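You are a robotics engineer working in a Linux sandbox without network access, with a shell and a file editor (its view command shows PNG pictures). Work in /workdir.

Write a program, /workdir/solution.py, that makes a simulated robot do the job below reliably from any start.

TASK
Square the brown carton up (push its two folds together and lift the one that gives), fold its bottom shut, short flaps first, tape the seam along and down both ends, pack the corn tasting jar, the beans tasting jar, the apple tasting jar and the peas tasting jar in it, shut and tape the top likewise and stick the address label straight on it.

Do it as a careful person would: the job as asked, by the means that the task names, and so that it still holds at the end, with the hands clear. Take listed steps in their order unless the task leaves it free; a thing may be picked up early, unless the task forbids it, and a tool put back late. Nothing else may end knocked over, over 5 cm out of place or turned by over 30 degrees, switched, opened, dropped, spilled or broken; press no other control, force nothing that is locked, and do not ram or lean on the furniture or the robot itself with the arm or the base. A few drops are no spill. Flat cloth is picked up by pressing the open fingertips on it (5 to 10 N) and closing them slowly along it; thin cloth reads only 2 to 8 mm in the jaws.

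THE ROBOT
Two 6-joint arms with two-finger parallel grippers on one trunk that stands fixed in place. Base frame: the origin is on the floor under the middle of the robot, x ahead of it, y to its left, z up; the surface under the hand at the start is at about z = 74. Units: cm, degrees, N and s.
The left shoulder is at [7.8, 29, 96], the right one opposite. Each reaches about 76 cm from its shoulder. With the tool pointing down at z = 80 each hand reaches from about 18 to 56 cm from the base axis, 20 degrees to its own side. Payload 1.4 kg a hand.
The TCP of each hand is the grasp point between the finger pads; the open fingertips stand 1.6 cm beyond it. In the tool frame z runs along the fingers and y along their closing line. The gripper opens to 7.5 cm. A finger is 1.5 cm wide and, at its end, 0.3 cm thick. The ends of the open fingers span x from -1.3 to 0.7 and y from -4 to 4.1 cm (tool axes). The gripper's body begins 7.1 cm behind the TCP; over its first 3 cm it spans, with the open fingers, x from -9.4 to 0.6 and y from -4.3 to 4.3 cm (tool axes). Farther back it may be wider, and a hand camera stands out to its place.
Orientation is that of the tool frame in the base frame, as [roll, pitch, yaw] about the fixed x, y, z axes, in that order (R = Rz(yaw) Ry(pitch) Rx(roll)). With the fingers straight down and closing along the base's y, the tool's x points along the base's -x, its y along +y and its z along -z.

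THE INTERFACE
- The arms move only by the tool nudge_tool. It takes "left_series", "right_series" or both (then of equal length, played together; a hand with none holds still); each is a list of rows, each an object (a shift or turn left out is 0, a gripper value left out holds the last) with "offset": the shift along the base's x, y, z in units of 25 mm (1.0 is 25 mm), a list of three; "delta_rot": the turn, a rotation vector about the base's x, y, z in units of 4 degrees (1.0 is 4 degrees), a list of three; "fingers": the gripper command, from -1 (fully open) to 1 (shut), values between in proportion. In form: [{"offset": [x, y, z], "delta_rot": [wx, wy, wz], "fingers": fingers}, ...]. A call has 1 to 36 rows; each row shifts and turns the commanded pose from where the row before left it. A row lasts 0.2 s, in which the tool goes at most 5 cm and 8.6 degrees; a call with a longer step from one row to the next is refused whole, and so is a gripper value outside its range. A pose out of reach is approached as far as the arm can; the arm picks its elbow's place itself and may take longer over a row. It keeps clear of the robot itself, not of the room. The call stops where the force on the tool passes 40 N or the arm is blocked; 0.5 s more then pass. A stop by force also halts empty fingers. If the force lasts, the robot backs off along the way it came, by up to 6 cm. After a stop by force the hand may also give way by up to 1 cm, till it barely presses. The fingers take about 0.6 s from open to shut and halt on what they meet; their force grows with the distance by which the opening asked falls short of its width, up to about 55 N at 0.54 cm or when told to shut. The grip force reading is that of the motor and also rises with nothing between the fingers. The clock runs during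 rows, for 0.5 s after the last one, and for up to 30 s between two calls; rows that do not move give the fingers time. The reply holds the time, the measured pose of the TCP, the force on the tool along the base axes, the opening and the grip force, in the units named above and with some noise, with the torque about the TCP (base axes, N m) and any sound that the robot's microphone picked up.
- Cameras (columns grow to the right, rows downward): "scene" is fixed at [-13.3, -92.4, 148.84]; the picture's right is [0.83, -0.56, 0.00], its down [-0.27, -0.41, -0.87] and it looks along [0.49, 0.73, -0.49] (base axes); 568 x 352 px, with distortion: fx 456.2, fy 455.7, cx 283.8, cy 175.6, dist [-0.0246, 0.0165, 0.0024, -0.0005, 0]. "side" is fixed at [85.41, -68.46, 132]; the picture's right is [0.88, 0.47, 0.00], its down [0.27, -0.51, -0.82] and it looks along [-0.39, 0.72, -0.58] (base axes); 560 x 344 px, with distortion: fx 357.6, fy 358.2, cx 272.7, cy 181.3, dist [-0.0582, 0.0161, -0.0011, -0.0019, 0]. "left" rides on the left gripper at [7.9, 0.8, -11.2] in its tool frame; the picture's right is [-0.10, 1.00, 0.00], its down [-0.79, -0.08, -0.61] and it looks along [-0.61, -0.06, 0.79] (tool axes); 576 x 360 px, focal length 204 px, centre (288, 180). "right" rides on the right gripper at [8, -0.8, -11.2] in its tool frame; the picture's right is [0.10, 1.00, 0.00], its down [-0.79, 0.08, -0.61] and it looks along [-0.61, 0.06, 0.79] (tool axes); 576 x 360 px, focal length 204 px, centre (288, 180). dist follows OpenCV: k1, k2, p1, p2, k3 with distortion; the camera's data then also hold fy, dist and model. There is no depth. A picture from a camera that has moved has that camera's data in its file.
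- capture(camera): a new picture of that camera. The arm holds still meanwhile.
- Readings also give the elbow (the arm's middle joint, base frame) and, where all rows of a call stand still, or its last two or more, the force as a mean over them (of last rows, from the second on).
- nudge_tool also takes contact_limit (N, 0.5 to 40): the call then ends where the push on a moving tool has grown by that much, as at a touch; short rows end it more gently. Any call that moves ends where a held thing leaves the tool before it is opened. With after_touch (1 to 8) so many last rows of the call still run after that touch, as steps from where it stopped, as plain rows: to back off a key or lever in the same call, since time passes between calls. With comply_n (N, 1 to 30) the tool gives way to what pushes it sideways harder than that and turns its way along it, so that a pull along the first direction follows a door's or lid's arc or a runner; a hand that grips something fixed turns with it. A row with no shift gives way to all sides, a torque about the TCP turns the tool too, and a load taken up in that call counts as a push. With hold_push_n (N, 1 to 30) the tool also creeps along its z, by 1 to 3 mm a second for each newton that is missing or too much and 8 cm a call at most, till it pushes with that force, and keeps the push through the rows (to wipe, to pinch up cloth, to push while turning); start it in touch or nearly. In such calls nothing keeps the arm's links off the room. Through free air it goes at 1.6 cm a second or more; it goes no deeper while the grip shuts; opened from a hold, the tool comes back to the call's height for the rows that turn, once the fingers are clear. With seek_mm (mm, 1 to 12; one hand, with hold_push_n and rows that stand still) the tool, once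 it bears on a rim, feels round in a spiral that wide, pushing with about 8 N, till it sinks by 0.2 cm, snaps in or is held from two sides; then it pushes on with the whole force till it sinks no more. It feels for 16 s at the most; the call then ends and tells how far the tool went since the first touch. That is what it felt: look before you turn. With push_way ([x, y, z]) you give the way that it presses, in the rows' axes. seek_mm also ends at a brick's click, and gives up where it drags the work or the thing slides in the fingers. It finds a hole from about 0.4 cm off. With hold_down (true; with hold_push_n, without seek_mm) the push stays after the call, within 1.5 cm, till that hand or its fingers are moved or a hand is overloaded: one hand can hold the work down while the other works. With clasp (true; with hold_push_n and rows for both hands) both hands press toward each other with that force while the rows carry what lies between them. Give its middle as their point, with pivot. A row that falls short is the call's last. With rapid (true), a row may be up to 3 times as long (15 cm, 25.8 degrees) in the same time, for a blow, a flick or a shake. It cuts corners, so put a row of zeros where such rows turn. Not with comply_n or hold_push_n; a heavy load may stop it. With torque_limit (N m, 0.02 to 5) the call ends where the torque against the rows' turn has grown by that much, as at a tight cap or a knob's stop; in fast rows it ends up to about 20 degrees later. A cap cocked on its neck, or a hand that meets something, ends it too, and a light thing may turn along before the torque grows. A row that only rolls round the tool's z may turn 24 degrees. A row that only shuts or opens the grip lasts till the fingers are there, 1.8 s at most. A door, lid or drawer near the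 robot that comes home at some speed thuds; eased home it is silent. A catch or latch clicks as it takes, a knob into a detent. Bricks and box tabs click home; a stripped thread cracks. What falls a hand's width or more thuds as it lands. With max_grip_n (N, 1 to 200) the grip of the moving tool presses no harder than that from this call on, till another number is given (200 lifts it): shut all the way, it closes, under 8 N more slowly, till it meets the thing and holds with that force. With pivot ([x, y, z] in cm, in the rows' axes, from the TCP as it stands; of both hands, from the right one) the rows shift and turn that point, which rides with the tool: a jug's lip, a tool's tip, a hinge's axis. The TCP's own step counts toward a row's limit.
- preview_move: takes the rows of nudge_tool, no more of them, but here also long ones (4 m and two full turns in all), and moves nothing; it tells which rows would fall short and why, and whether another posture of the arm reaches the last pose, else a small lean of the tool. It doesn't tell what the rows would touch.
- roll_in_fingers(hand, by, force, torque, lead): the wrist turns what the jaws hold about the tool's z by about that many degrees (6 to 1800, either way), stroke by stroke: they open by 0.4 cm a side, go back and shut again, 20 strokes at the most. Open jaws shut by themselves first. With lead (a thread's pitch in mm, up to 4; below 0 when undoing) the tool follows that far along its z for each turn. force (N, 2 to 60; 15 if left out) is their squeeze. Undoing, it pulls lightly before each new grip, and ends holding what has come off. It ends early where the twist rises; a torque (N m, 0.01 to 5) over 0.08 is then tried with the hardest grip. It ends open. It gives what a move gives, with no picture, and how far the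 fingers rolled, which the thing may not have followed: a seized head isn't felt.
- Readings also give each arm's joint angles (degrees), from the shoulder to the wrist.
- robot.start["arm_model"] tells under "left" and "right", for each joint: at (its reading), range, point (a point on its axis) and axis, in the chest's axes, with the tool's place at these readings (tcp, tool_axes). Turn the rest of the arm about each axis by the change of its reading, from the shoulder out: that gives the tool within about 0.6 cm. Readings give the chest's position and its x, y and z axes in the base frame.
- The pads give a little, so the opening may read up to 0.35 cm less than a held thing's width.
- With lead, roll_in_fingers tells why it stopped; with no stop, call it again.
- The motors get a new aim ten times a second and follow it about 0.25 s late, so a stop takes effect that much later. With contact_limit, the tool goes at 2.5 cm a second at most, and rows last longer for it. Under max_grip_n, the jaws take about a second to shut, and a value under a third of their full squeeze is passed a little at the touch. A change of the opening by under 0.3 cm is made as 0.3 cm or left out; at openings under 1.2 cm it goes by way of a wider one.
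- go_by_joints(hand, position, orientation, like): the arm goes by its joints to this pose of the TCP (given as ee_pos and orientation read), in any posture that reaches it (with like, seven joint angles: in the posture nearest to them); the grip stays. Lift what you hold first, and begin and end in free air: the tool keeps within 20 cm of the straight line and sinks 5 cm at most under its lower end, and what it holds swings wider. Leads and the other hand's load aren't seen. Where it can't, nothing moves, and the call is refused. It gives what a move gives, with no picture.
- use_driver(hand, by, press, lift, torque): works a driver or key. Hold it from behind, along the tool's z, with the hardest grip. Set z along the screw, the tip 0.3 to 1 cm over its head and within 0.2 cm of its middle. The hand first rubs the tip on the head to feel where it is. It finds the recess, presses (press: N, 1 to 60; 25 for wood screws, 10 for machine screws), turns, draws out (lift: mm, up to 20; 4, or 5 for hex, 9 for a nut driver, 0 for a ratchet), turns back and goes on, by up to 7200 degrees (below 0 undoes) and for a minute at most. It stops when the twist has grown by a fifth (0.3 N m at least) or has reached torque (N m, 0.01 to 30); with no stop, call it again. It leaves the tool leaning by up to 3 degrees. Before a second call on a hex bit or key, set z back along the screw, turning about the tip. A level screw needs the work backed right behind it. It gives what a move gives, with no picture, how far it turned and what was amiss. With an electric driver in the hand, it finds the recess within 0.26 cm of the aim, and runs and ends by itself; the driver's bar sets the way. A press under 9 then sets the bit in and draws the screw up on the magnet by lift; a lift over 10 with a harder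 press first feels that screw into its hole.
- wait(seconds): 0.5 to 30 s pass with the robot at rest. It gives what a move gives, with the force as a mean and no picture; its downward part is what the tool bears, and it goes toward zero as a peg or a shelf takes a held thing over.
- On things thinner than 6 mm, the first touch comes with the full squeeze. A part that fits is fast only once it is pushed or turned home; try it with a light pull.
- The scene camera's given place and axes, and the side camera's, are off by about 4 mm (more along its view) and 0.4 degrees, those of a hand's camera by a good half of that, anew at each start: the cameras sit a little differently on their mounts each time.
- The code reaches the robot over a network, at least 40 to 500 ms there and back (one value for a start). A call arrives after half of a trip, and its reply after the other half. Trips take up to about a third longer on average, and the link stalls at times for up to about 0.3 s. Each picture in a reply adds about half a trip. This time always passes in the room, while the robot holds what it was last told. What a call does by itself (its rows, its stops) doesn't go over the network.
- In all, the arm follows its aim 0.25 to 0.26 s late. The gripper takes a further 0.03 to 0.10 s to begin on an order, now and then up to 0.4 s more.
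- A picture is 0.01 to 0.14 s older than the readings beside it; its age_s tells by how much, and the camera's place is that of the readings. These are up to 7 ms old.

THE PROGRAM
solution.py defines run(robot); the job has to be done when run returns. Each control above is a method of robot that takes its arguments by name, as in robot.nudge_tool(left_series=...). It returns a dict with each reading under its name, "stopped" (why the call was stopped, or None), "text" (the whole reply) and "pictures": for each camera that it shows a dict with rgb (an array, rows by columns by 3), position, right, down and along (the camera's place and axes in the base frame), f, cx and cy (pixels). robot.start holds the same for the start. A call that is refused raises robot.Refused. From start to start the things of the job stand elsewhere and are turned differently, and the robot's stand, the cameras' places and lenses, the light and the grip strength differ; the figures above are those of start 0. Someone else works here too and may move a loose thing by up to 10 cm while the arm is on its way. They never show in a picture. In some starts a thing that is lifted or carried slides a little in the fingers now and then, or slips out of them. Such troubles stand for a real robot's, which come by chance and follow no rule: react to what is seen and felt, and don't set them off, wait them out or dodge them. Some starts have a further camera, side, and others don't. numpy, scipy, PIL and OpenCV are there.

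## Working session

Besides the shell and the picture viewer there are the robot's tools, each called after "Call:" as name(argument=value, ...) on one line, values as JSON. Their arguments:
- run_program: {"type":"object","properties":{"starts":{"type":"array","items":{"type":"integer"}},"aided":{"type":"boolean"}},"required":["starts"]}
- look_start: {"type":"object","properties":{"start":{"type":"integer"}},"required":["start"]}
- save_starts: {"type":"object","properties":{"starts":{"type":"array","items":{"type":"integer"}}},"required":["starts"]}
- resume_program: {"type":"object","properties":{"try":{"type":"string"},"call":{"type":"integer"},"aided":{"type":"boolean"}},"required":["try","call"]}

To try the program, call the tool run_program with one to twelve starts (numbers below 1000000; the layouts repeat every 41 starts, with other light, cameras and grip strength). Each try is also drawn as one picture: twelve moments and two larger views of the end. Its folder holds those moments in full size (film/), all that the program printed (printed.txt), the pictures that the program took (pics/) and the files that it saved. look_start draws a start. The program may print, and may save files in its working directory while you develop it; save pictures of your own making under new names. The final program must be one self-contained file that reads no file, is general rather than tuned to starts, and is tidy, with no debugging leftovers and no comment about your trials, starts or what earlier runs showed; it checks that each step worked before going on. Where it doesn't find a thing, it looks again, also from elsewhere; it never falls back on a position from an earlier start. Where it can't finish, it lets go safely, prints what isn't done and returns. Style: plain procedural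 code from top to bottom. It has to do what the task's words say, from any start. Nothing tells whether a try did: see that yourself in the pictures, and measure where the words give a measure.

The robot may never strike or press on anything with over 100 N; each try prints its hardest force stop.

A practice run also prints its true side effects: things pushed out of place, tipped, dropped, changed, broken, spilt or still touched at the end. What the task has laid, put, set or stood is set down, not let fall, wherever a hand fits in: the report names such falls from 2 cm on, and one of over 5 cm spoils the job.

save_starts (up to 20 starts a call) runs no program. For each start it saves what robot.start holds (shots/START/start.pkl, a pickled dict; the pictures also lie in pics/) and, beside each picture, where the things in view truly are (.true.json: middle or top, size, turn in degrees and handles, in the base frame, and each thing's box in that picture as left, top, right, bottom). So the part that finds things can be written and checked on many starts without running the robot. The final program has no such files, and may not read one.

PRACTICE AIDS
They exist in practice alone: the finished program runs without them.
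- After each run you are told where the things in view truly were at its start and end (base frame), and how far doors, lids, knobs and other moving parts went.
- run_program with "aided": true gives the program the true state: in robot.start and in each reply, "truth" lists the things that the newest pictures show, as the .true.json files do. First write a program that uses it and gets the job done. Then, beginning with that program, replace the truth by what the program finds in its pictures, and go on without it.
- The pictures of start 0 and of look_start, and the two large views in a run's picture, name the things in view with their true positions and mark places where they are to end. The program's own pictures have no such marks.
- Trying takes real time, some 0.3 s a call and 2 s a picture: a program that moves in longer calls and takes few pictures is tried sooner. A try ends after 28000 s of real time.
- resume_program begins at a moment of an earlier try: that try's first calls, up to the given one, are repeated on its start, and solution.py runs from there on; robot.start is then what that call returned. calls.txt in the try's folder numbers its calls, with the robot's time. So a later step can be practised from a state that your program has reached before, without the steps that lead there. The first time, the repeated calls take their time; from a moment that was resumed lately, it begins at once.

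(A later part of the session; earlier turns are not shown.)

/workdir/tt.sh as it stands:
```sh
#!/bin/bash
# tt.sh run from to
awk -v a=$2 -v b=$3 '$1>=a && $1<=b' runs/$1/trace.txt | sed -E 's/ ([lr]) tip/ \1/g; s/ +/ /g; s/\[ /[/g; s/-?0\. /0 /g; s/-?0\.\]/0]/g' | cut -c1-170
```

Call:
run_program(starts=[129,118,165,169,172,173,176,177,178,179], aided=true)

```text
start 129: the program ran to its end; ended at 1193 s after 674 calls; force stops 0; side effects: none; picture: runs/140_start129/film.png
truly, at the start (base frame, cm): brown carton middle [36.0, -3.4, 74.2], turned -128.0 degrees; corn tasting jar middle [27.8, 14.2, 77.9], turned 11.0 degrees; brown carton inside top [32.8, -1.0, 81.1], turned -128.0 degrees; beans tasting jar middle [36.7, 15.9, 77.9], turned 11.0 degrees; apple tasting jar middle [26.2, 22.7, 77.9], turned 11.0 degrees; peas tasting jar middle [35.0, 24.4, 77.9], turned 11.0 degrees; address label middle [46.5, 16.1, 81.5], turned -91.0 degrees; brown carton back bottom flap middle [21.4, -9.2, 75.0], turned to 0.0 degrees (shut 90.0, open 0.0); brown carton front bottom flap middle [29.6, 1.5, 74.2], turned to 0.0 degrees (shut 90.0, open 0.0); brown carton left bottom flap middle [31.6, 3.4, 74.8], turned to 0.0 degrees (shut 90.0, open 0.0); brown carton back wall middle [27.7, -14.1, 75.0], turned to 178.0 degrees (shut 90.0, open 0.0); brown carton left wall middle [37.6, -1.2, 74.8], turned to 2.0 degrees (shut 90.0, open 0.0); brown carton back top flap middle [34.1, -19.0, 75.0], turned to 0.0 degrees (shut 90.0, open 0.0); brown carton front top flap middle [42.3, -8.3, 74.2], turned to 0.0 degrees (shut 90.0, open 0.0); brown carton left top flap middle [43.7, -5.9, 74.8], turned to 0.0 degrees (shut 90.0, open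 0.0); tasting jar board middle [31.4, 19.3, 74.4], turned 11.0 degrees
truly, at the end (base frame, cm): brown carton middle [45.9, -15.1, 78.7], turned -165.0 degrees; address label middle [44.2, -4.9, 83.5], turned -74.0 degrees; brown carton front top flap middle [45.0, -11.8, 83.3], turned to 90.3 degrees (shut 90.0, open 0.0); brown carton right top flap middle [38.0, -10.1, 82.9], turned to 89.9 degrees (shut 90.0, open 0.0); brown carton back top flap middle [43.1, -5.1, 83.3], turned to 90.3 degrees (shut 90.0, open 0.0); brown carton left top flap middle [50.1, -6.8, 82.9], turned to 89.9 degrees (shut 90.0, open 0.0); brown carton right wall middle [34.7, -11.0, 78.7], turned to 89.9 degrees (shut 90.0, open 0.0); brown carton back wall middle [42.2, -1.7, 78.7], turned to 90.1 degrees (shut 90.0, open 0.0); brown carton left wall middle [53.4, -5.9, 78.7], turned to 89.9 degrees (shut 90.0, open 0.0); tasting jar board middle [31.4, 19.3, 74.4], turned 11.0 degrees; label feeder middle [49.8, 16.0, 77.7], turned -91.0 degrees; black hose plug middle [52.2, 34.5, 75.6], turned -40.0 degrees; carton leaflet middle [70.6, -11.5, 87.3], turned -104.0 degrees; black hose plug middle [52.4, 38.3, 75.6], turned 33.0 degrees; yellow hose plug middle [52.6, 42.1, 75.6], turned -16.0 degrees; yellow hose plug middle [52.8, 45.9, 75.6], turned 10.0 degrees
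truly, parts that move: brown carton back bottom flap turns from 90 (shut) to 0 (open) degrees: 0 at the start, -21.2 to 90.4 on the way, 90 at the end; brown carton front bottom flap turns from 90 (shut) to 0 (open) degrees: 0 at the start, 0 to 90.4 on the way, 90 at the end; brown carton left bottom flap turns from 90 (shut) to 0 (open) degrees: 0 at the start, 0 to 101.6 on the way, 89.7 at the end; brown carton back wall turns from 90 (shut) to 0 (open) degrees: 178 at the start, 45 to 178 on the way, 90.1 at the end; brown carton left wall turns from 90 (shut) to 0 (open) degrees: 2 at the start, 2 to 135 on the way, 89.9 at the end; brown carton back top flap turns from 90 (shut) to 0 (open) degrees: 0 at the start, -3.4 to 90.4 on the way, 90.3 at the end; brown carton front top flap turns from 90 (shut) to 0 (open) degrees: 0 at the start, -18.4 to 90.4 on the way, 90.3 at the end; brown carton left top flap turns from 90 (shut) to 0 (open) degrees: 0 at the start, 0 to 101.5 on the way, 89.9 at the end
done

start 118: the program ran to its end; ended at 1124 s after 696 calls; force stops 0; side effects: none; picture: runs/140_start118/film.png
truly, at the start (base frame, cm): brown carton middle [46.2, -9.0, 74.2], turned 15.0 degrees; corn tasting jar middle [37.4, 24.8, 77.9], turned 8.0 degrees; brown carton inside top [47.2, -12.8, 81.1], turned 15.0 degrees; beans tasting jar middle [46.4, 26.1, 77.9], turned 8.0 degrees; apple tasting jar middle [36.2, 33.3, 77.9], turned 8.0 degrees; peas tasting jar middle [45.1, 34.6, 77.9], turned 8.0 degrees; address label middle [58.7, 23.4, 81.5], turned -69.0 degrees; tasting jar board middle [41.3, 29.7, 74.4], turned 8.0 degrees; brown carton left top flap middle [41.6, -2.3, 74.8], turned to 0.0 degrees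 (shut 90.0, open 0.0); brown carton front top flap middle [44.2, -1.2, 74.2], turned to 0.0 degrees (shut 90.0, open 0.0); brown carton left wall middle [43.5, -9.7, 74.8], turned to 2.0 degrees (shut 90.0, open 0.0); brown carton left bottom flap middle [45.5, -17.0, 74.8], turned to 0.0 degrees (shut 90.0, open 0.0); brown carton front bottom flap middle [48.2, -16.7, 74.2], turned to 0.0 degrees (shut 90.0, open 0.0); label feeder middle [61.8, 24.6, 77.7], turned -69.0 degrees; brown carton back top flap middle [57.2, 2.2, 75.0], turned to 0.0 degrees (shut 90.0, open 0.0); black hose plug middle [59.1, 39.6, 75.6], turned -34.0 degrees
truly, at the end (base frame, cm): brown carton middle [46.2, -14.2, 78.7], turned -162.0 degrees; address label middle [43.1, -4.3, 83.5], turned -68.0 degrees; brown carton right top flap middle [38.0, -9.6, 82.9], turned to 90.0 degrees (shut 90.0, open 0.0); brown carton front top flap middle [45.1, -10.9, 83.3], turned to 90.3 degrees (shut 90.0, open 0.0); brown carton back top flap middle [42.9, -4.3, 83.3], turned to 90.3 degrees (shut 90.0, open 0.0); brown carton left top flap middle [49.9, -5.7, 82.9], turned to 90.0 degrees (shut 90.0, open 0.0); brown carton right wall middle [34.8, -10.7, 78.7], turned to 89.8 degrees (shut 90.0, open 0.0); brown carton back wall middle [41.8, -1.1, 78.7], turned to 90.2 degrees (shut 90.0, open 0.0); tasting jar board middle [41.3, 29.7, 74.4], turned 8.0 degrees; label feeder middle [61.8, 24.6, 77.7], turned -69.0 degrees; red tape gun middle [48.0, -41.7, 76.9], turned 1.0 degrees; black hose plug middle [59.1, 39.6, 75.6], turned -34.0 degrees; black hose plug middle [59.0, 43.4, 75.6], turned 38.0 degrees; yellow hose plug middle [58.8, 47.2, 75.6], turned -11.0 degrees; yellow hose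 plug middle [58.7, 51.0, 75.6], turned 16.0 degrees; carton leaflet middle [81.8, -14.6, 87.3], turned -107.0 degrees
truly, parts that move: brown carton left top flap turns from 90 (shut) to 0 (open) degrees: 0 at the start, 0 to 105.7 on the way, 90 at the end; brown carton front top flap turns from 90 (shut) to 0 (open) degrees: 0 at the start, -18 to 90.4 on the way, 90.3 at the end; brown carton left wall turns from 90 (shut) to 0 (open) degrees: 2 at the start, 2 to 135 on the way, 89.8 at the end; brown carton left bottom flap turns from 90 (shut) to 0 (open) degrees: 0 at the start, 0 to 105.6 on the way, 89.7 at the end; brown carton front bottom flap turns from 90 (shut) to 0 (open) degrees: 0 at the start, 0 to 90.4 on the way, 90 at the end; brown carton back top flap turns from 90 (shut) to 0 (open) degrees: 0 at the start, -1.4 to 90.4 on the way, 90.3 at the end; brown carton back wall turns from 90 (shut) to 0 (open) degrees: 178 at the start, 45 to 178 on the way, 90.2 at the end; brown carton back bottom flap turns from 90 (shut) to 0 (open) degrees: 0 at the start, -19.1 to 90.4 on the way, 90 at the end
done

start 165: the program ran to its end; ended at 1141 s after 670 calls; force stops 0; side effects: none; picture: runs/140_start165/film.png
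truly, at the start (base frame, cm): brown carton middle [35.4, -27.9, 74.2], turned -58.0 degrees; corn tasting jar middle [39.8, 20.5, 77.9], turned -171.0 degrees; brown carton inside top [32.1, -30.0, 81.1], turned -58.0 degrees; beans tasting jar middle [30.9, 19.0, 77.9], turned -171.0 degrees; apple tasting jar middle [41.2, 12.0, 77.9], turned -171.0 degrees; peas tasting jar middle [32.3, 10.5, 77.9], turned -171.0 degrees; address label middle [52.2, 4.5, 81.5], turned -99.0 degrees; brown carton left top flap middle [40.4, -21.5, 74.8], turned to 0.0 degrees (shut 90.0, open 0.0); brown carton left wall middle [34.0, -25.6, 74.8], turned to 2.0 degrees (shut 90.0, open 0.0); brown carton front top flap middle [42.2, -23.6, 74.2], turned to 0.0 degrees (shut 90.0, open 0.0); brown carton left bottom flap middle [27.5, -29.7, 74.8], turned to 0.0 degrees (shut 90.0, open 0.0); tasting jar board middle [36.0, 15.5, 74.4], turned -171.0 degrees; brown carton front bottom flap middle [28.7, -32.2, 74.2], turned to 0.0 degrees (shut 90.0, open 0.0); label feeder middle [55.5, 4.0, 77.7], turned -99.0 degrees; brown carton back top flap middle [49.4, -35.0, 75.0], turned to 0.0 degrees (shut 90.0, open 0.0); brown carton back wall middle [42.7, -39.3, 75.0], turned to 178.0 degrees (shut 90.0, open 0.0)
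truly, at the end (base frame, cm): brown carton middle [48.6, -21.0, 78.7], turned -174.0 degrees; address label middle [47.7, -10.5, 83.5], turned -85.0 degrees; brown carton right top flap middle [41.7, -14.7, 82.9], turned to 89.9 degrees (shut 90.0, open 0.0); brown carton front top flap middle [48.3, -17.6, 83.3], turned to 90.3 degrees (shut 90.0, open 0.0); brown carton back top flap middle [47.6, -10.7, 83.3], turned to 90.3 degrees (shut 90.0, open 0.0); brown carton right wall middle [38.3, -15.1, 78.7], turned to 89.9 degrees (shut 90.0, open 0.0); brown carton left top flap middle [54.2, -13.5, 82.9], turned to 89.9 degrees (shut 90.0, open 0.0); brown carton back wall middle [47.3, -7.2, 78.7], turned to 90.1 degrees (shut 90.0, open 0.0); brown carton left wall middle [57.6, -13.2, 78.7], turned to 89.9 degrees (shut 90.0, open 0.0); tasting jar board middle [36.0, 15.5, 74.4], turned -171.0 degrees; label feeder middle [55.5, 4.0, 77.7], turned -99.0 degrees; black hose plug middle [55.6, 25.4, 75.6], turned 34.0 degrees; yellow hose plug middle [55.7, 29.2, 75.6], turned -15.0 degrees; black hose plug middle [55.5, 21.6, 75.6], turned -39.0 degrees; yellow hose plug middle [55.8, 32.9, 75.6], turned 11.0 degrees; carton leaflet middle [77.5, -19.2, 87.3], turned -103.0 degrees
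truly, parts that move: brown carton left top flap turns from 90 (shut) to 0 (open) degrees: 0 at the start, 0 to 105.6 on the way, 89.9 at the end; brown carton left wall turns from 90 (shut) to 0 (open) degrees: 2 at the start, 2 to 135 on the way, 89.9 at the end; brown carton front top flap turns from 90 (shut) to 0 (open) degrees: 0 at the start, -18.8 to 90.4 on the way, 90.3 at the end; brown carton left bottom flap turns from 90 (shut) to 0 (open) degrees: 0 at the start, 0 to 106.5 on the way, 89.8 at the end; brown carton front bottom flap turns from 90 (shut) to 0 (open) degrees: 0 at the start, -0.2 to 90.4 on the way, 90 at the end; brown carton back top flap turns from 90 (shut) to 0 (open) degrees: 0 at the start, -0.7 to 90.4 on the way, 90.3 at the end; brown carton back wall turns from 90 (shut) to 0 (open) degrees: 178 at the start, 45 to 178 on the way, 90.1 at the end; brown carton back bottom flap turns from 90 (shut) to 0 (open) degrees: 0 at the start, -19.3 to 90.4 on the way, 90 at the end
done

start 169: the program ran to its end; ended at 1195 s after 637 calls; force stops 0; side effects: gift gun is still touched; picture: runs/140_start169/film.png
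truly, at the start (base frame, cm): corn tasting jar middle [44.0, 15.4, 77.9], turned -102.0 degrees; brown carton inside top [49.8, -16.5, 81.1], turned -101.0 degrees; beans tasting jar middle [42.1, 6.6, 77.9], turned -102.0 degrees; apple tasting jar middle [52.4, 13.6, 77.9], turned -102.0 degrees; peas tasting jar middle [50.5, 4.8, 77.9], turned -102.0 degrees; address label middle [63.7, 8.4, 81.5], turned -93.0 degrees; brown carton front bottom flap middle [45.9, -15.7, 74.2], turned to 0.0 degrees (shut 90.0, open 0.0); brown carton back bottom flap middle [43.2, -28.9, 75.0], turned to 0.0 degrees (shut 90.0, open 0.0); brown carton left bottom flap middle [46.8, -13.1, 74.8], turned to 0.0 degrees (shut 90.0, open 0.0); brown carton right bottom flap middle [43.1, -31.7, 74.4], turned to -0.0 degrees (shut 90.0, open 0.0); tasting jar board middle [47.3, 10.1, 74.4], turned -102.0 degrees; brown carton back wall middle [51.1, -30.5, 75.0], turned to 178.0 degrees (shut 90.0, open 0.0); brown carton left wall middle [54.3, -14.6, 74.8], turned to 2.0 degrees (shut 90.0, open 0.0); brown carton right wall middle [50.5, -33.2, 74.4], turned to 2.0 degrees (shut 90.0, open 0.0); brown carton left top flap middle [61.7, -16.1, 74.8], turned to 0.0 degrees (shut 90.0, open 0.0); brown carton front top flap middle [61.6, -18.8, 74.2], turned to 0.0 degrees (shut 90.0, open 0.0)
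truly, at the end (base frame, cm): brown carton middle [48.0, -18.2, 78.7], turned -169.0 degrees; address label middle [63.7, 8.4, 81.5], turned -93.0 degrees; brown carton right top flap middle [40.6, -12.6, 82.9], turned to 90.0 degrees (shut 90.0, open 0.0); brown carton back top flap middle [46.0, -8.0, 83.3], turned to 90.3 degrees (shut 90.0, open 0.0); brown carton front top flap middle [47.4, -14.9, 83.3], turned to 90.4 degrees (shut 90.0, open 0.0); brown carton right wall middle [37.2, -13.3, 78.7], turned to 89.8 degrees (shut 90.0, open 0.0); red tape gun middle [49.9, -10.1, 99.6], turned 10.0 degrees; brown carton back wall middle [45.4, -4.6, 78.7], turned to 90.2 degrees (shut 90.0, open 0.0); brown carton left top flap middle [52.8, -10.3, 82.9], turned to 90.0 degrees (shut 90.0, open 0.0); brown carton left wall middle [56.2, -9.6, 78.7], turned to 89.8 degrees (shut 90.0, open 0.0); tasting jar board middle [47.3, 10.1, 74.4], turned -102.0 degrees; label feeder middle [67.0, 8.3, 77.7], turned -93.0 degrees
truly, parts that move: brown carton front bottom flap turns from 90 (shut) to 0 (open) degrees: 0 at the start, -0.7 to 90.4 on the way, 90 at the end; brown carton back bottom flap turns from 90 (shut) to 0 (open) degrees: 0 at the start, -7.9 to 90.4 on the way, 90 at the end; brown carton left bottom flap turns from 90 (shut) to 0 (open) degrees: 0 at the start, 0 to 104.2 on the way, 89.6 at the end; brown carton right bottom flap turns from 90 (shut) to 0 (open) degrees: -0 at the start, -0 to 98.9 on the way, 89.7 at the end; brown carton back wall turns from 90 (shut) to 0 (open) degrees: 178 at the start, 45 to 178 on the way, 90.2 at the end; brown carton left wall turns from 90 (shut) to 0 (open) degrees: 2 at the start, 2 to 135 on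 the way, 89.8 at the end; brown carton right wall turns from 90 (shut) to 0 (open) degrees: 2 at the start, 2 to 135 on the way, 89.8 at the end; brown carton left top flap turns from 90 (shut) to 0 (open) degrees: 0 at the start, 0 to 101.9 on the way, 90 at the end
FAILED taped2 n632 Blocked('a move was cut short') tape_seam:2045 run_tape:1971

start 172: the program ran to its end; ended at 1251 s after 708 calls; force stops 0; side effects: none; picture: runs/140_start172/film.png
truly, at the start (base frame, cm): brown carton middle [47.3, -11.3, 74.2], turned -66.0 degrees; corn tasting jar middle [42.9, 22.1, 77.9], turned 125.0 degrees; brown carton inside top [43.7, -13.0, 81.1], turned -66.0 degrees; beans tasting jar middle [37.7, 29.5, 77.9], turned 125.0 degrees; apple tasting jar middle [35.9, 17.1, 77.9], turned 125.0 degrees; peas tasting jar middle [30.7, 24.5, 77.9], turned 125.0 degrees; address label middle [53.3, 15.3, 81.5], turned -88.0 degrees; tasting jar board middle [36.8, 23.3, 74.4], turned 125.0 degrees; brown carton left bottom flap middle [39.3, -12.0, 74.8], turned to 0.0 degrees (shut 90.0, open 0.0); brown carton front bottom flap middle [40.1, -14.6, 74.2], turned to 0.0 degrees (shut 90.0, open 0.0); brown carton left wall middle [46.2, -8.8, 74.8], turned to 2.0 degrees (shut 90.0, open 0.0); label feeder middle [56.6, 15.4, 77.7], turned -88.0 degrees; black hose plug middle [56.3, 29.2, 75.6], turned -35.0 degrees; brown carton left top flap middle [53.2, -5.7, 74.8], turned to 0.0 degrees (shut 90.0, open 0.0); black hose plug middle [56.2, 33.0, 75.6], turned 38.0 degrees; yellow hose plug middle [56.1, 36.8, 75.6], turned -12.0 degrees
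truly, at the end (base frame, cm): brown carton middle [46.1, -14.8, 78.7], turned -166.0 degrees; address label middle [43.9, -4.5, 83.5], turned -76.0 degrees; brown carton right top flap middle [38.3, -9.6, 82.9], turned to 89.9 degrees (shut 90.0, open 0.0); brown carton front top flap middle [45.2, -11.4, 83.3], turned to 90.2 degrees (shut 90.0, open 0.0); brown carton back top flap middle [43.5, -4.7, 83.3], turned to 90.3 degrees (shut 90.0, open 0.0); brown carton left top flap middle [50.4, -6.5, 82.9], turned to 89.9 degrees (shut 90.0, open 0.0); brown carton right wall middle [34.9, -10.4, 78.7], turned to 89.9 degrees (shut 90.0, open 0.0); brown carton back wall middle [42.6, -1.3, 78.7], turned to 90.1 degrees (shut 90.0, open 0.0); brown carton left wall middle [53.7, -5.6, 78.7], turned to 89.9 degrees (shut 90.0, open 0.0); tasting jar board middle [36.8, 23.3, 74.4], turned 125.0 degrees; black hose plug middle [56.3, 29.2, 75.6], turned -35.0 degrees; black hose plug middle [56.2, 33.0, 75.6], turned 38.0 degrees; yellow hose plug middle [56.1, 36.8, 75.6], turned -12.0 degrees; label feeder middle [56.6, 15.4, 77.7], turned -88.0 degrees; yellow hose plug middle [56.0, 40.6, 75.6], turned 15.0 degrees; red tape gun middle [46.4, -45.5, 76.9], turned -10.0 degrees
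truly, parts that move: brown carton left bottom flap turns from 90 (shut) to 0 (open) degrees: 0 at the start, 0 to 107.4 on the way, 89.7 at the end; brown carton front bottom flap turns from 90 (shut) to 0 (open) degrees: 0 at the start, 0 to 90.4 on the way, 90 at the end; brown carton left wall turns from 90 (shut) to 0 (open) degrees: 2 at the start, 2 to 135 on the way, 89.9 at the end; brown carton left top flap turns from 90 (shut) to 0 (open) degrees: 0 at the start, 0 to 105.7 on the way, 89.9 at the end; brown carton back bottom flap turns from 90 (shut) to 0 (open) degrees: 0 at the start, -19.3 to 90.4 on the way, 90 at the end; brown carton back wall turns from 90 (shut) to 0 (open) degrees: 178 at the start, 45 to 178 on the way, 90.1 at the end; brown carton front top flap turns from 90 (shut) to 0 (open) degrees: 0 at the start, -2.6 to 90.4 on the way, 90.2 at the end; brown carton back top flap turns from 90 (shut) to 0 (open) degrees: 0 at the start, -1.4 to 90.4 on the way, 90.3 at the end
done

start 173: the program ran to its end; ended at 1258 s after 678 calls; force stops 0; side effects: none; picture: runs/140_start173/film.png
truly, at the start (base frame, cm): brown carton middle [39.4, -9.1, 74.2], turned -117.0 degrees; corn tasting jar middle [33.4, 30.4, 77.9], turned -100.0 degrees; brown carton inside top [35.9, -7.3, 81.1], turned -117.0 degrees; beans tasting jar middle [31.9, 21.5, 77.9], turned -100.0 degrees; apple tasting jar middle [41.9, 28.9, 77.9], turned -100.0 degrees; peas tasting jar middle [40.4, 20.1, 77.9], turned -100.0 degrees; address label middle [51.4, 14.8, 81.5], turned -93.0 degrees; brown carton left bottom flap middle [33.9, -3.1, 74.8], turned to 0.0 degrees (shut 90.0, open 0.0); brown carton front bottom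 flap middle [32.3, -5.4, 74.2], turned to 0.0 degrees (shut 90.0, open 0.0); brown carton left wall middle [40.7, -6.6, 74.8], turned to 2.0 degrees (shut 90.0, open 0.0); brown carton back bottom flap middle [26.1, -17.4, 75.0], turned to 0.0 degrees (shut 90.0, open 0.0); brown carton back wall middle [33.3, -21.1, 75.0], turned to 178.0 degrees (shut 90.0, open 0.0); tasting jar board middle [36.9, 25.2, 74.4], turned -100.0 degrees; brown carton right wall middle [32.0, -23.6, 74.4], turned to 2.0 degrees (shut 90.0, open 0.0); brown carton left top flap middle [47.4, -10.1, 74.8], turned to 0.0 degrees (shut 90.0, open 0.0); brown carton front top flap middle [46.5, -12.7, 74.2], turned to 0.0 degrees (shut 90.0, open 0.0)
truly, at the end (base frame, cm): brown carton middle [45.9, -14.7, 78.7], turned -165.0 degrees; address label middle [43.8, -4.7, 83.5], turned -75.0 degrees; brown carton right top flap middle [38.1, -9.6, 82.9], turned to 90.0 degrees (shut 90.0, open 0.0); brown carton front top flap middle [45.0, -11.4, 83.3], turned to 90.3 degrees (shut 90.0, open 0.0); brown carton back top flap middle [43.3, -4.6, 83.3], turned to 90.3 degrees (shut 90.0, open 0.0); brown carton left top flap middle [50.2, -6.4, 82.9], turned to 90.0 degrees (shut 90.0, open 0.0); brown carton right wall middle [34.8, -10.5, 78.7], turned to 89.8 degrees (shut 90.0, open 0.0); brown carton back wall middle [42.4, -1.3, 78.7], turned to 90.2 degrees (shut 90.0, open 0.0); brown carton left wall middle [53.5, -5.6, 78.7], turned to 89.8 degrees (shut 90.0, open 0.0); tasting jar board middle [36.9, 25.2, 74.4], turned -100.0 degrees; label feeder middle [54.7, 14.6, 77.7], turned -93.0 degrees; black hose plug middle [57.1, 29.0, 75.6], turned -42.0 degrees; black hose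 plug middle [57.4, 32.8, 75.6], turned 30.0 degrees; yellow hose plug middle [57.8, 36.5, 75.6], turned -19.0 degrees; carton leaflet middle [76.3, -9.1, 87.3], turned -104.0 degrees; red tape gun middle [37.8, -43.8, 76.9], turned -3.0 degrees
truly, parts that move: brown carton left bottom flap turns from 90 (shut) to 0 (open) degrees: 0 at the start, 0 to 103.8 on the way, 89.6 at the end; brown carton front bottom flap turns from 90 (shut) to 0 (open) degrees: 0 at the start, -0.3 to 90.4 on the way, 90 at the end; brown carton left wall turns from 90 (shut) to 0 (open) degrees: 2 at the start, 2 to 135 on the way, 89.8 at the end; brown carton back bottom flap turns from 90 (shut) to 0 (open) degrees: 0 at the start, -20.5 to 90.4 on the way, 90 at the end; brown carton back wall turns from 90 (shut) to 0 (open) degrees: 178 at the start, 45 to 178 on the way, 90.2 at the end; brown carton right wall turns from 90 (shut) to 0 (open) degrees: 2 at the start, 2 to 135 on the way, 89.8 at the end; brown carton left top flap turns from 90 (shut) to 0 (open) degrees: 0 at the start, 0 to 105.7 on the way, 90 at the end; brown carton front top flap turns from 90 (shut) to 0 (open) degrees: 0 at the start, -14.9 to 90.4 on the way, 90.3 at the end
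done

start 176: the program ran to its end; ended at 1086 s after 657 calls; force stops 0; side effects: none; picture: runs/140_start176/film.png
truly, at the start (base frame, cm): brown carton middle [47.7, -13.7, 74.2], turned -100.0 degrees; corn tasting jar middle [39.9, 14.1, 77.9], turned 90.0 degrees; brown carton inside top [43.7, -13.0, 81.1], turned -100.0 degrees; beans tasting jar middle [39.8, 23.1, 77.9], turned 90.0 degrees; apple tasting jar middle [31.3, 14.0, 77.9], turned 90.0 degrees; peas tasting jar middle [31.2, 23.0, 77.9], turned 90.0 degrees; address label middle [49.9, 17.0, 81.5], turned -91.0 degrees; tasting jar board middle [35.6, 18.5, 74.4], turned 90.0 degrees; label feeder middle [53.2, 17.0, 77.7], turned -91.0 degrees; brown carton left bottom flap middle [40.6, -9.7, 74.8], turned to 0.0 degrees (shut 90.0, open 0.0); brown carton front bottom flap middle [39.8, -12.3, 74.2], turned to 0.0 degrees (shut 90.0, open 0.0); brown carton back bottom flap middle [37.5, -25.6, 75.0], turned to 0.0 degrees (shut 90.0, open 0.0); brown carton left wall middle [48.1, -10.9, 74.8], turned to 2.0 degrees (shut 90.0, open 0.0); black hose plug middle [57.1, 30.7, 75.6], turned -34.0 degrees; black hose plug middle [56.9, 34.5, 75.6], turned 38.0 degrees; yellow hose plug middle [56.8, 38.3, 75.6], turned -11.0 degrees
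truly, at the end (base frame, cm): brown carton middle [46.5, -14.9, 78.7], turned -166.0 degrees; address label middle [44.4, -4.3, 83.5], turned -73.0 degrees; brown carton right top flap middle [38.8, -9.7, 82.9], turned to 90.0 degrees (shut 90.0, open 0.0); brown carton front top flap middle [45.7, -11.6, 83.3], turned to 90.3 degrees (shut 90.0, open 0.0); brown carton back top flap middle [44.0, -4.8, 83.3], turned to 90.3 degrees (shut 90.0, open 0.0); brown carton left top flap middle [50.9, -6.7, 82.9], turned to 90.0 degrees (shut 90.0, open 0.0); brown carton right wall middle [35.5, -10.5, 78.7], turned to 89.9 degrees (shut 90.0, open 0.0); brown carton back wall middle [43.2, -1.5, 78.7], turned to 90.1 degrees (shut 90.0, open 0.0); brown carton left wall middle [54.3, -5.9, 78.7], turned to 89.9 degrees (shut 90.0, open 0.0); tasting jar board middle [35.6, 18.5, 74.4], turned 90.0 degrees; label feeder middle [53.2, 17.0, 77.7], turned -91.0 degrees; black hose plug middle [57.1, 30.7, 75.6], turned -34.0 degrees; black hose plug middle [56.9, 34.5, 75.6], turned 38.0 degrees; yellow hose plug middle [56.8, 38.3, 75.6], turned -11.0 degrees; yellow hose plug middle [56.6, 42.1, 75.6], turned 15.0 degrees; carton leaflet middle [78.4, -10.0, 87.3], turned -72.0 degrees
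truly, parts that move: brown carton left bottom flap turns from 90 (shut) to 0 (open) degrees: 0 at the start, 0 to 108.3 on the way, 89.7 at the end; brown carton front bottom flap turns from 90 (shut) to 0 (open) degrees: 0 at the start, -0.6 to 90.4 on the way, 90 at the end; brown carton back bottom flap turns from 90 (shut) to 0 (open) degrees: 0 at the start, -8.3 to 90.4 on the way, 90 at the end; brown carton left wall turns from 90 (shut) to 0 (open) degrees: 2 at the start, 2 to 135 on the way, 89.9 at the end; brown carton right wall turns from 90 (shut) to 0 (open) degrees: 2 at the start, 2 to 135 on the way, 89.9 at the end; brown carton back wall turns from 90 (shut) to 0 (open) degrees: 178 at the start, 45 to 178 on the way, 90.1 at the end; brown carton back top flap turns from 90 (shut) to 0 (open) degrees: 0 at the start, -0.9 to 90.4 on the way, 90.3 at the end; brown carton left top flap turns from 90 (shut) to 0 (open) degrees: 0 at the start, 0 to 105.6 on the way, 90 at the end
done

start 177: the program ran to its end; ended at 1522 s after 817 calls; force stops 0; side effects: none; picture: runs/140_start177/film.png
truly, at the start (base frame, cm): brown carton middle [32.4, 1.0, 74.2], turned -92.0 degrees; corn tasting jar middle [22.3, 36.4, 77.9], turned -96.0 degrees; brown carton inside top [28.4, 1.1, 81.1], turned -92.0 degrees; beans tasting jar middle [21.3, 27.4, 77.9], turned -96.0 degrees; apple tasting jar middle [30.9, 35.4, 77.9], turned -96.0 degrees; peas tasting jar middle [29.9, 26.5, 77.9], turned -96.0 degrees; address label middle [45.7, 21.6, 81.5], turned -101.0 degrees; brown carton left bottom flap middle [24.9, 4.0, 74.8], turned to 0.0 degrees (shut 90.0, open 0.0); brown carton left wall middle [32.5, 3.7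, 74.8], turned to 2.0 degrees (shut 90.0, open 0.0); brown carton front bottom flap middle [24.4, 1.3, 74.2], turned to 0.0 degrees (shut 90.0, open 0.0); brown carton left top flap middle [40.1, 3.4, 74.8], turned to 0.0 degrees (shut 90.0, open 0.0); tasting jar board middle [26.1, 31.4, 74.4], turned -96.0 degrees; brown carton front top flap middle [40.4, 0.7, 74.2], turned to 0.0 degrees (shut 90.0, open 0.0); brown carton back bottom flap middle [23.9, -12.2, 75.0], turned to 0.0 degrees (shut 90.0, open 0.0); black hose plug middle [46.2, 42.5, 75.6], turned 42.0 degrees; yellow hose plug middle [45.9, 46.3, 75.6], turned -8.0 degrees
truly, at the end (base frame, cm): brown carton middle [46.4, -14.9, 78.7], turned -166.0 degrees; address label middle [44.2, -4.8, 83.5], turned -76.0 degrees; brown carton right top flap middle [38.7, -9.7, 82.9], turned to 89.9 degrees (shut 90.0, open 0.0); brown carton front top flap middle [45.6, -11.6, 83.3], turned to 90.2 degrees (shut 90.0, open 0.0); brown carton back top flap middle [43.9, -4.8, 83.3], turned to 90.3 degrees (shut 90.0, open 0.0); brown carton left top flap middle [50.8, -6.7, 82.9], turned to 89.9 degrees (shut 90.0, open 0.0); brown carton right wall middle [35.4, -10.5, 78.7], turned to 89.9 degrees (shut 90.0, open 0.0); brown carton back wall middle [43.1, -1.5, 78.7], turned to 90.1 degrees (shut 90.0, open 0.0); brown carton left wall middle [54.1, -5.8, 78.7], turned to 89.9 degrees (shut 90.0, open 0.0); tasting jar board middle [26.1, 31.4, 74.4], turned -96.0 degrees; label feeder middle [49.0, 21.0, 77.7], turned -101.0 degrees; black hose plug middle [46.6, 38.8, 75.6], turned -31.0 degrees; black hose plug middle [46.2, 42.5, 75.6], turned 42.0 degrees; yellow hose plug middle [45.9, 46.3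, 75.6], turned -8.0 degrees; yellow hose plug middle [45.5, 50.1, 75.6], turned 19.0 degrees; carton leaflet middle [74.1, -4.7, 87.3], turned -79.0 degrees
truly, parts that move: brown carton left bottom flap turns from 90 (shut) to 0 (open) degrees: 0 at the start, 0 to 105 on the way, 89.6 at the end; brown carton left wall turns from 90 (shut) to 0 (open) degrees: 2 at the start, 2 to 135 on the way, 89.9 at the end; brown carton front bottom flap turns from 90 (shut) to 0 (open) degrees: 0 at the start, 0 to 90.4 on the way, 90 at the end; brown carton left top flap turns from 90 (shut) to 0 (open) degrees: 0 at the start, 0 to 105.2 on the way, 89.9 at the end; brown carton front top flap turns from 90 (shut) to 0 (open) degrees: 0 at the start, -4.9 to 90.4 on the way, 90.2 at the end; brown carton back bottom flap turns from 90 (shut) to 0 (open) degrees: 0 at the start, -21.6 to 90.4 on the way, 90 at the end; brown carton back wall turns from 90 (shut) to 0 (open) degrees: 178 at the start, 45 to 178 on the way, 90.1 at the end; brown carton back top flap turns from 90 (shut) to 0 (open) degrees: 0 at the start, -1.8 to 90.4 on the way, 90.3 at the end
done

start 178: the program ran to its end; ended at 1220 s after 766 calls; force stops 0; side effects: none; picture: runs/140_start178/film.png
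truly, at the start (base frame, cm): brown carton middle [41.7, -15.4, 74.2], turned -87.0 degrees; corn tasting jar middle [29.2, 25.0, 77.9], turned -88.0 degrees; brown carton inside top [37.7, -15.6, 81.1], turned -87.0 degrees; beans tasting jar middle [29.5, 16.0, 77.9], turned -88.0 degrees; apple tasting jar middle [37.8, 25.4, 77.9], turned -88.0 degrees; peas tasting jar middle [38.1, 16.4, 77.9], turned -88.0 degrees; address label middle [48.8, 13.6, 81.5], turned -113.0 degrees; brown carton left bottom flap middle [33.9, -13.0, 74.8], turned to 0.0 degrees (shut 90.0, open 0.0); brown carton front bottom flap middle [33.7, -15.8, 74.2], turned to 0.0 degrees (shut 90.0, open 0.0); tasting jar board middle [33.7, 20.7, 74.4], turned -88.0 degrees; brown carton left wall middle [41.5, -12.6, 74.8], turned to 2.0 degrees (shut 90.0, open 0.0); brown carton left top flap middle [49.1, -12.2, 74.8], turned to 0.0 degrees (shut 90.0, open 0.0); label feeder middle [51.9, 12.4, 77.7], turned -113.0 degrees; brown carton front top flap middle [49.7, -14.9, 74.2], turned to 0.0 degrees (shut 90.0, open 0.0); brown carton back bottom flap middle [34.4, -29.3, 75.0], turned to 0.0 degrees (shut 90.0, open 0.0); brown carton back wall middle [42.4, -28.8, 75.0], turned to 178.0 degrees (shut 90.0, open 0.0)
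truly, at the end (base frame, cm): brown carton middle [47.0, -14.3, 78.7], turned -162.0 degrees; address label middle [44.4, -4.4, 83.5], turned -72.0 degrees; brown carton right top flap middle [39.0, -9.6, 82.9], turned to 90.0 degrees (shut 90.0, open 0.0); brown carton front top flap middle [46.0, -11.0, 83.3], turned to 90.3 degrees (shut 90.0, open 0.0); brown carton back top flap middle [43.9, -4.4, 83.3], turned to 90.3 degrees (shut 90.0, open 0.0); brown carton right wall middle [35.7, -10.6, 78.7], turned to 89.8 degrees (shut 90.0, open 0.0); brown carton back wall middle [42.8, -1.1, 78.7], turned to 90.2 degrees (shut 90.0, open 0.0); tasting jar board middle [33.7, 20.7, 74.4], turned -88.0 degrees; label feeder middle [51.9, 12.4, 77.7], turned -113.0 degrees; black hose plug middle [53.9, 28.1, 75.6], turned -35.0 degrees; black hose plug middle [53.8, 31.9, 75.6], turned 37.0 degrees; yellow hose plug middle [53.7, 35.7, 75.6], turned -12.0 degrees; yellow hose plug middle [53.6, 39.5, 75.6], turned 14.0 degrees; black hose middle [64.2, 30.2, 75.3]; carton leaflet middle [79.8, -10.1, 87.3], turned -91.0 degrees; red tape gun middle [45.8, -47.6, 76.9], turned 20.0 degrees
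truly, parts that move: brown carton left bottom flap turns from 90 (shut) to 0 (open) degrees: 0 at the start, 0 to 105.1 on the way, 89.8 at the end; brown carton front bottom flap turns from 90 (shut) to 0 (open) degrees: 0 at the start, 0 to 90.4 on the way, 90 at the end; brown carton left wall turns from 90 (shut) to 0 (open) degrees: 2 at the start, 2 to 135 on the way, 89.8 at the end; brown carton left top flap turns from 90 (shut) to 0 (open) degrees: 0 at the start, -2 to 105.6 on the way, 90 at the end; brown carton front top flap turns from 90 (shut) to 0 (open) degrees: 0 at the start, -19.4 to 90.4 on the way, 90.3 at the end; brown carton back bottom flap turns from 90 (shut) to 0 (open) degrees: 0 at the start, -23.3 to 90.4 on the way, 90 at the end; brown carton back wall turns from 90 (shut) to 0 (open) degrees: 178 at the start, 45 to 178 on the way, 90.2 at the end; brown carton right bottom flap turns from 90 (shut) to 0 (open) degrees: -0 at the start, -0 to 97 on the way, 89.7 at the end
done

start 179: the program ran to its end; ended at 764 s after 491 calls; force stops 0; side effects: none; picture: runs/140_start179/film.png
truly, at the start (base frame, cm): brown carton middle [39.9, -13.2, 74.2], turned -58.0 degrees; corn tasting jar middle [35.3, 14.3, 77.9], turned 82.0 degrees; brown carton inside top [36.5, -15.4, 81.1], turned -58.0 degrees; beans tasting jar middle [36.6, 23.3, 77.9], turned 82.0 degrees; apple tasting jar middle [26.8, 15.5, 77.9], turned 82.0 degrees; peas tasting jar middle [28.1, 24.5, 77.9], turned 82.0 degrees; address label middle [47.0, 18.4, 81.5], turned -91.0 degrees; tasting jar board middle [31.7, 19.4, 74.4], turned 82.0 degrees; label feeder middle [50.3, 18.3, 77.7], turned -91.0 degrees; brown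 carton left bottom flap middle [32.0, -15.0, 74.8], turned to 0.0 degrees (shut 90.0, open 0.0); brown carton left wall middle [38.4, -10.9, 74.8], turned to 2.0 degrees (shut 90.0, open 0.0); black hose plug middle [48.9, 35.1, 75.6], turned -31.0 degrees; brown carton front bottom flap middle [33.1, -17.5, 74.2], turned to 0.0 degrees (shut 90.0, open 0.0); black hose plug middle [48.6, 38.9, 75.6], turned 42.0 degrees; brown carton left top flap middle [44.8, -6.8, 74.8], turned to 0.0 degrees (shut 90.0, open 0.0); yellow hose plug middle [48.2, 42.7, 75.6], turned -8.0 degrees
truly, at the end (base frame, cm): brown carton middle [37.2, -16.2, 78.7], turned 151.0 degrees; corn tasting jar middle [45.0, -9.4, 77.8], turned -109.0 degrees; brown carton inside top [40.5, -10.1, 74.8], turned 151.0 degrees; beans tasting jar middle [38.4, -5.9, 77.8], turned -139.0 degrees; apple tasting jar middle [42.1, -14.8, 77.8], turned 62.0 degrees; peas tasting jar middle [35.3, -11.1, 77.8], turned 42.0 degrees; address label middle [47.0, 18.4, 81.5], turned -91.0 degrees; brown carton right top flap middle [31.8, -5.4, 86.3], turned to -4.6 degrees (shut 90.0, open 0.0); brown carton front top flap middle [37.2, -16.3, 86.7], turned to -1.4 degrees (shut 90.0, open 0.0); brown carton right wall middle [32.0, -5.5, 78.7], turned to 89.8 degrees (shut 90.0, open 0.0); brown carton back top flap middle [43.8, -4.1, 86.7], turned to 0.6 degrees (shut 90.0, open 0.0); brown carton left top flap middle [49.1, -14.8, 86.4], turned to -0.0 degrees (shut 90.0, open 0.0); brown carton right bottom flap middle [35.1, -7.1, 74.6], turned to 89.8 degrees (shut 90.0, open 0.0); brown carton back wall middle [43.9, -4.0, 78.7], turned to 90.2 degrees (shut 90.0, open 0.0); brown carton left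 wall middle [49.1, -14.8, 78.7], turned to 89.8 degrees (shut 90.0, open 0.0); brown carton front bottom flap middle [38.9, -13.2, 74.2], turned to 90.2 degrees (shut 90.0, open 0.0)
truly, parts that move: brown carton left bottom flap turns from 90 (shut) to 0 (open) degrees: 0 at the start, 0 to 106.2 on the way, 89.8 at the end; brown carton left wall turns from 90 (shut) to 0 (open) degrees: 2 at the start, 2 to 135 on the way, 89.8 at the end; brown carton front bottom flap turns from 90 (shut) to 0 (open) degrees: 0 at the start, 0 to 90.4 on the way, 90.2 at the end; brown carton left top flap turns from 90 (shut) to 0 (open) degrees: 0 at the start, 0 to 0 on the way, -0 at the end; brown carton back bottom flap turns from 90 (shut) to 0 (open) degrees: 0 at the start, -20.3 to 90.4 on the way, 90.2 at the end; brown carton right bottom flap turns from 90 (shut) to 0 (open) degrees: -0 at the start, -0 to 98.7 on the way, 89.8 at the end; brown carton back wall turns from 90 (shut) to 0 (open) degrees: 178 at the start, 45 to 178 on the way, 90.2 at the end; brown carton right wall turns from 90 (shut) to 0 (open) degrees: 2 at the start, 2 to 135 on the way, 89.8 at the end
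FAILED short2 n486 Blocked('a move was cut short') fold_short_flaps:1606 crease_far_flap:1546
```

```bash
cd /workdir && sed -n '1971p;1546p' job.py; tail -12 runs/140_start169/log.txt; ./tt.sh 140_start169 626 633; echo; tail -8 runs/140_start179/log.txt; ./tt.sh 140_start179 478 487; grep -c . runs/140*/log.txt; grep -h -E "STOP|NOTE" runs/140*/log.txt | cut -c1-150 | sed 's/[0-9.]\+/N/g' | sort | uniq -c
```

```text
    go('left', *backing[1:], step=1)
    go('left', *steady[1::-1], step=1.2)
see 0.45 n576 t1091 est 46.7 -12.7 y-28 s91 89 52 86 52 | true d0.3 -0.2 0.0 r0 0 0 s89 87 52 87 52
see 0.51 n585 t1109 est 46.5 -11.5 y6 s89 87 51 86 52 | true d0.3 -0.3 0.0 r0 0 0 s89 87 51 87 51
see 0.46 n591 t1114 est 46.5 -11.5 y6 s89 87 51 86 52 | true d0.3 -0.3 0.0 r0 0 0 s89 87 51 87 51
see 0.51 n600 t1130 est 46.5 -11.2 y10 s89 86 51 86 52 | true d0.2 -0.2 0.0 r0 0 0 s89 87 51 87 51
see 0.50 n613 t1148 est 46.3 -11.2 y10 s90 88 52 87 52 | true d0.4 -0.2 0.0 r0 0 0 s89 87 51 87 51
inhand 616 0.39 [-0.3  0.5 -0.4] True
inhand 618 0.41 [-0.7  0.7  0.4] True
see 0.37 n622 t1163 est 46.6 -11.3 y9 s90 90 92 88 92 | true d0.1 -0.1 0.0 r0 0 1 s89 90 90 90 90
  NOTE 632 left: row 8 (row 8: the arm would meet the other arm; short by 0.6 cm and 1.0 degrees)
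FAILED taped2 n632 Blocked('a move was cut short') tape_seam:2045 run_tape:1971
== failed n633 t1192
end n637 t1192 est 46.6 -11.3 y9 s90 90 92 88 92 | true d0.1 -0.1 0.0 r0 0 1 s89 90 90 90 90
626 roll r[51.3 -8.4 102.2] d[-0.4 0.1 -0.2] F[4 0 -5] T[0.2 -0.7 0.1] w2.2
627 roll r[51.3 -8.4 102.4] d[-0.4 0.1 -0.3] F[4 1 -6] T[0.2 -0.6 0.1] w2.2
628 roll r[51.2 -8.4 102.8] d[-0.4 0.1 -0.3] F[5 2 -3] T[0 -0.6 0.1] w2.2
629 roll r[50.8 -8.3 103.8] d[-0.8 0.2 0.3] F[2 0 -4] T[0 -0.5 0 ] w2.2
630 roll r[47.9 -8.7 104.4] d[-0.8 0.2 0.1] F[2 -1 4] T[-0.2 -0.3 0 ] w2.2
631 roll r[45.4 -9.2 104.5] d[-0.6 0.3 -0.1] F[-1 1 7] T[0.1 -0.7 0 ] w2.2
632 run_tape l[43.5 -11.6 84.4] d[0 0 0] F[0 0 -1] T[-0.1 0 0 ] w5.0

== peas n468 t734
see 0.51 n473 t738 est 45.0 -16.5 y4 s89 3 0 -7 0 | true d-0.4 0.6 0.0 r0 0 0 s89 0 1 -5 0
see 0.47 n483 t757 est 40.9 -10.9 y-28 s89 2 0 -7 0 | true d-0.4 0.7 0.0 r0 0 0 s89 0 1 -5 -1
  NOTE 484 left: row 10 (row 10: the arm would meet the robot's body; short by 0.7 cm and 3.0 degrees)
  NOTE 486 left: row 1 (row 1: the arm would meet the robot's body; short by 0.4 cm and 0.0 degrees)
FAILED short2 n486 Blocked('a move was cut short') fold_short_flaps:1606 crease_far_flap:1546
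== failed n487 t763
end n491 t763 est 40.9 -10.9 y-28 s89 2 0 -7 0 | true d-0.4 0.7 0.0 r0 0 0 s89 0 1 -5 -1
478 set_jaws r[37.5 -15.9 84.7] d[-0.4 -0.4 0 ] F[0 0 0] T[0 0 0] w4.0
479 release_flap r[37.3 -16.3 91.4] d[-0.4 -0.3 -0.2] F[0 0 0] T[0 0 0] w4.0
480 travel r[39.6 -12.5 91.7] d[-0.3 -0.2 0 ] F[0 0 1] T[0 0 0] w7.5
484 travel l[30.3 -4.4 85.8] d[0 0 0] F[-1 2 0] T[0 0 0] w4.5
485 travel l[30 -5.2 85.5] d[-0.7 0 0.2] F[2 9 31] T[2.5 4.2 -1.2] w4.5
486 crease_far_flap l[29.9 -5.2 85. ] d[0 0 0] F[1 9 38] T[3.2 5.1 -1.3] w4.5
runs/140_start118/log.txt:86
runs/140_start129/log.txt:82
runs/140_start165/log.txt:82
runs/140_start169/log.txt:71
runs/140_start172/log.txt:84
runs/140_start173/log.txt:86
runs/140_start176/log.txt:81
runs/140_start177/log.txt:110
runs/140_start178/log.txt:82
runs/140_start179/log.txt:56
      4   NOTE N heard: rip, rip, snap, rip
      5   NOTE N heard: rip, snap, rip
     19   NOTE N heard: snap
      1   NOTE N heard: snap, rip
      1   NOTE N left: row N (row N: the arm can't take that pose from this posture; short by N cm and N degrees)
      1   NOTE N left: row N (row N: the arm would meet the other arm; short by N cm and N degrees)
      8   NOTE N left: row N (row N: the arm would meet the robot's body; short by N cm and N degrees)
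      2   NOTE N right: row N (row N: the arm would meet the other arm; short by N cm and N degrees)
      1   STOP N stopped in row N (left hand): the held thing left the tool; the commanded pose i
      1   STOP N stopped in row N (right hand): the held thing left the tool; the commanded pose
      3   STOP N stopped in row N (right hand): the held thing left the tool; the commanded pose 
```

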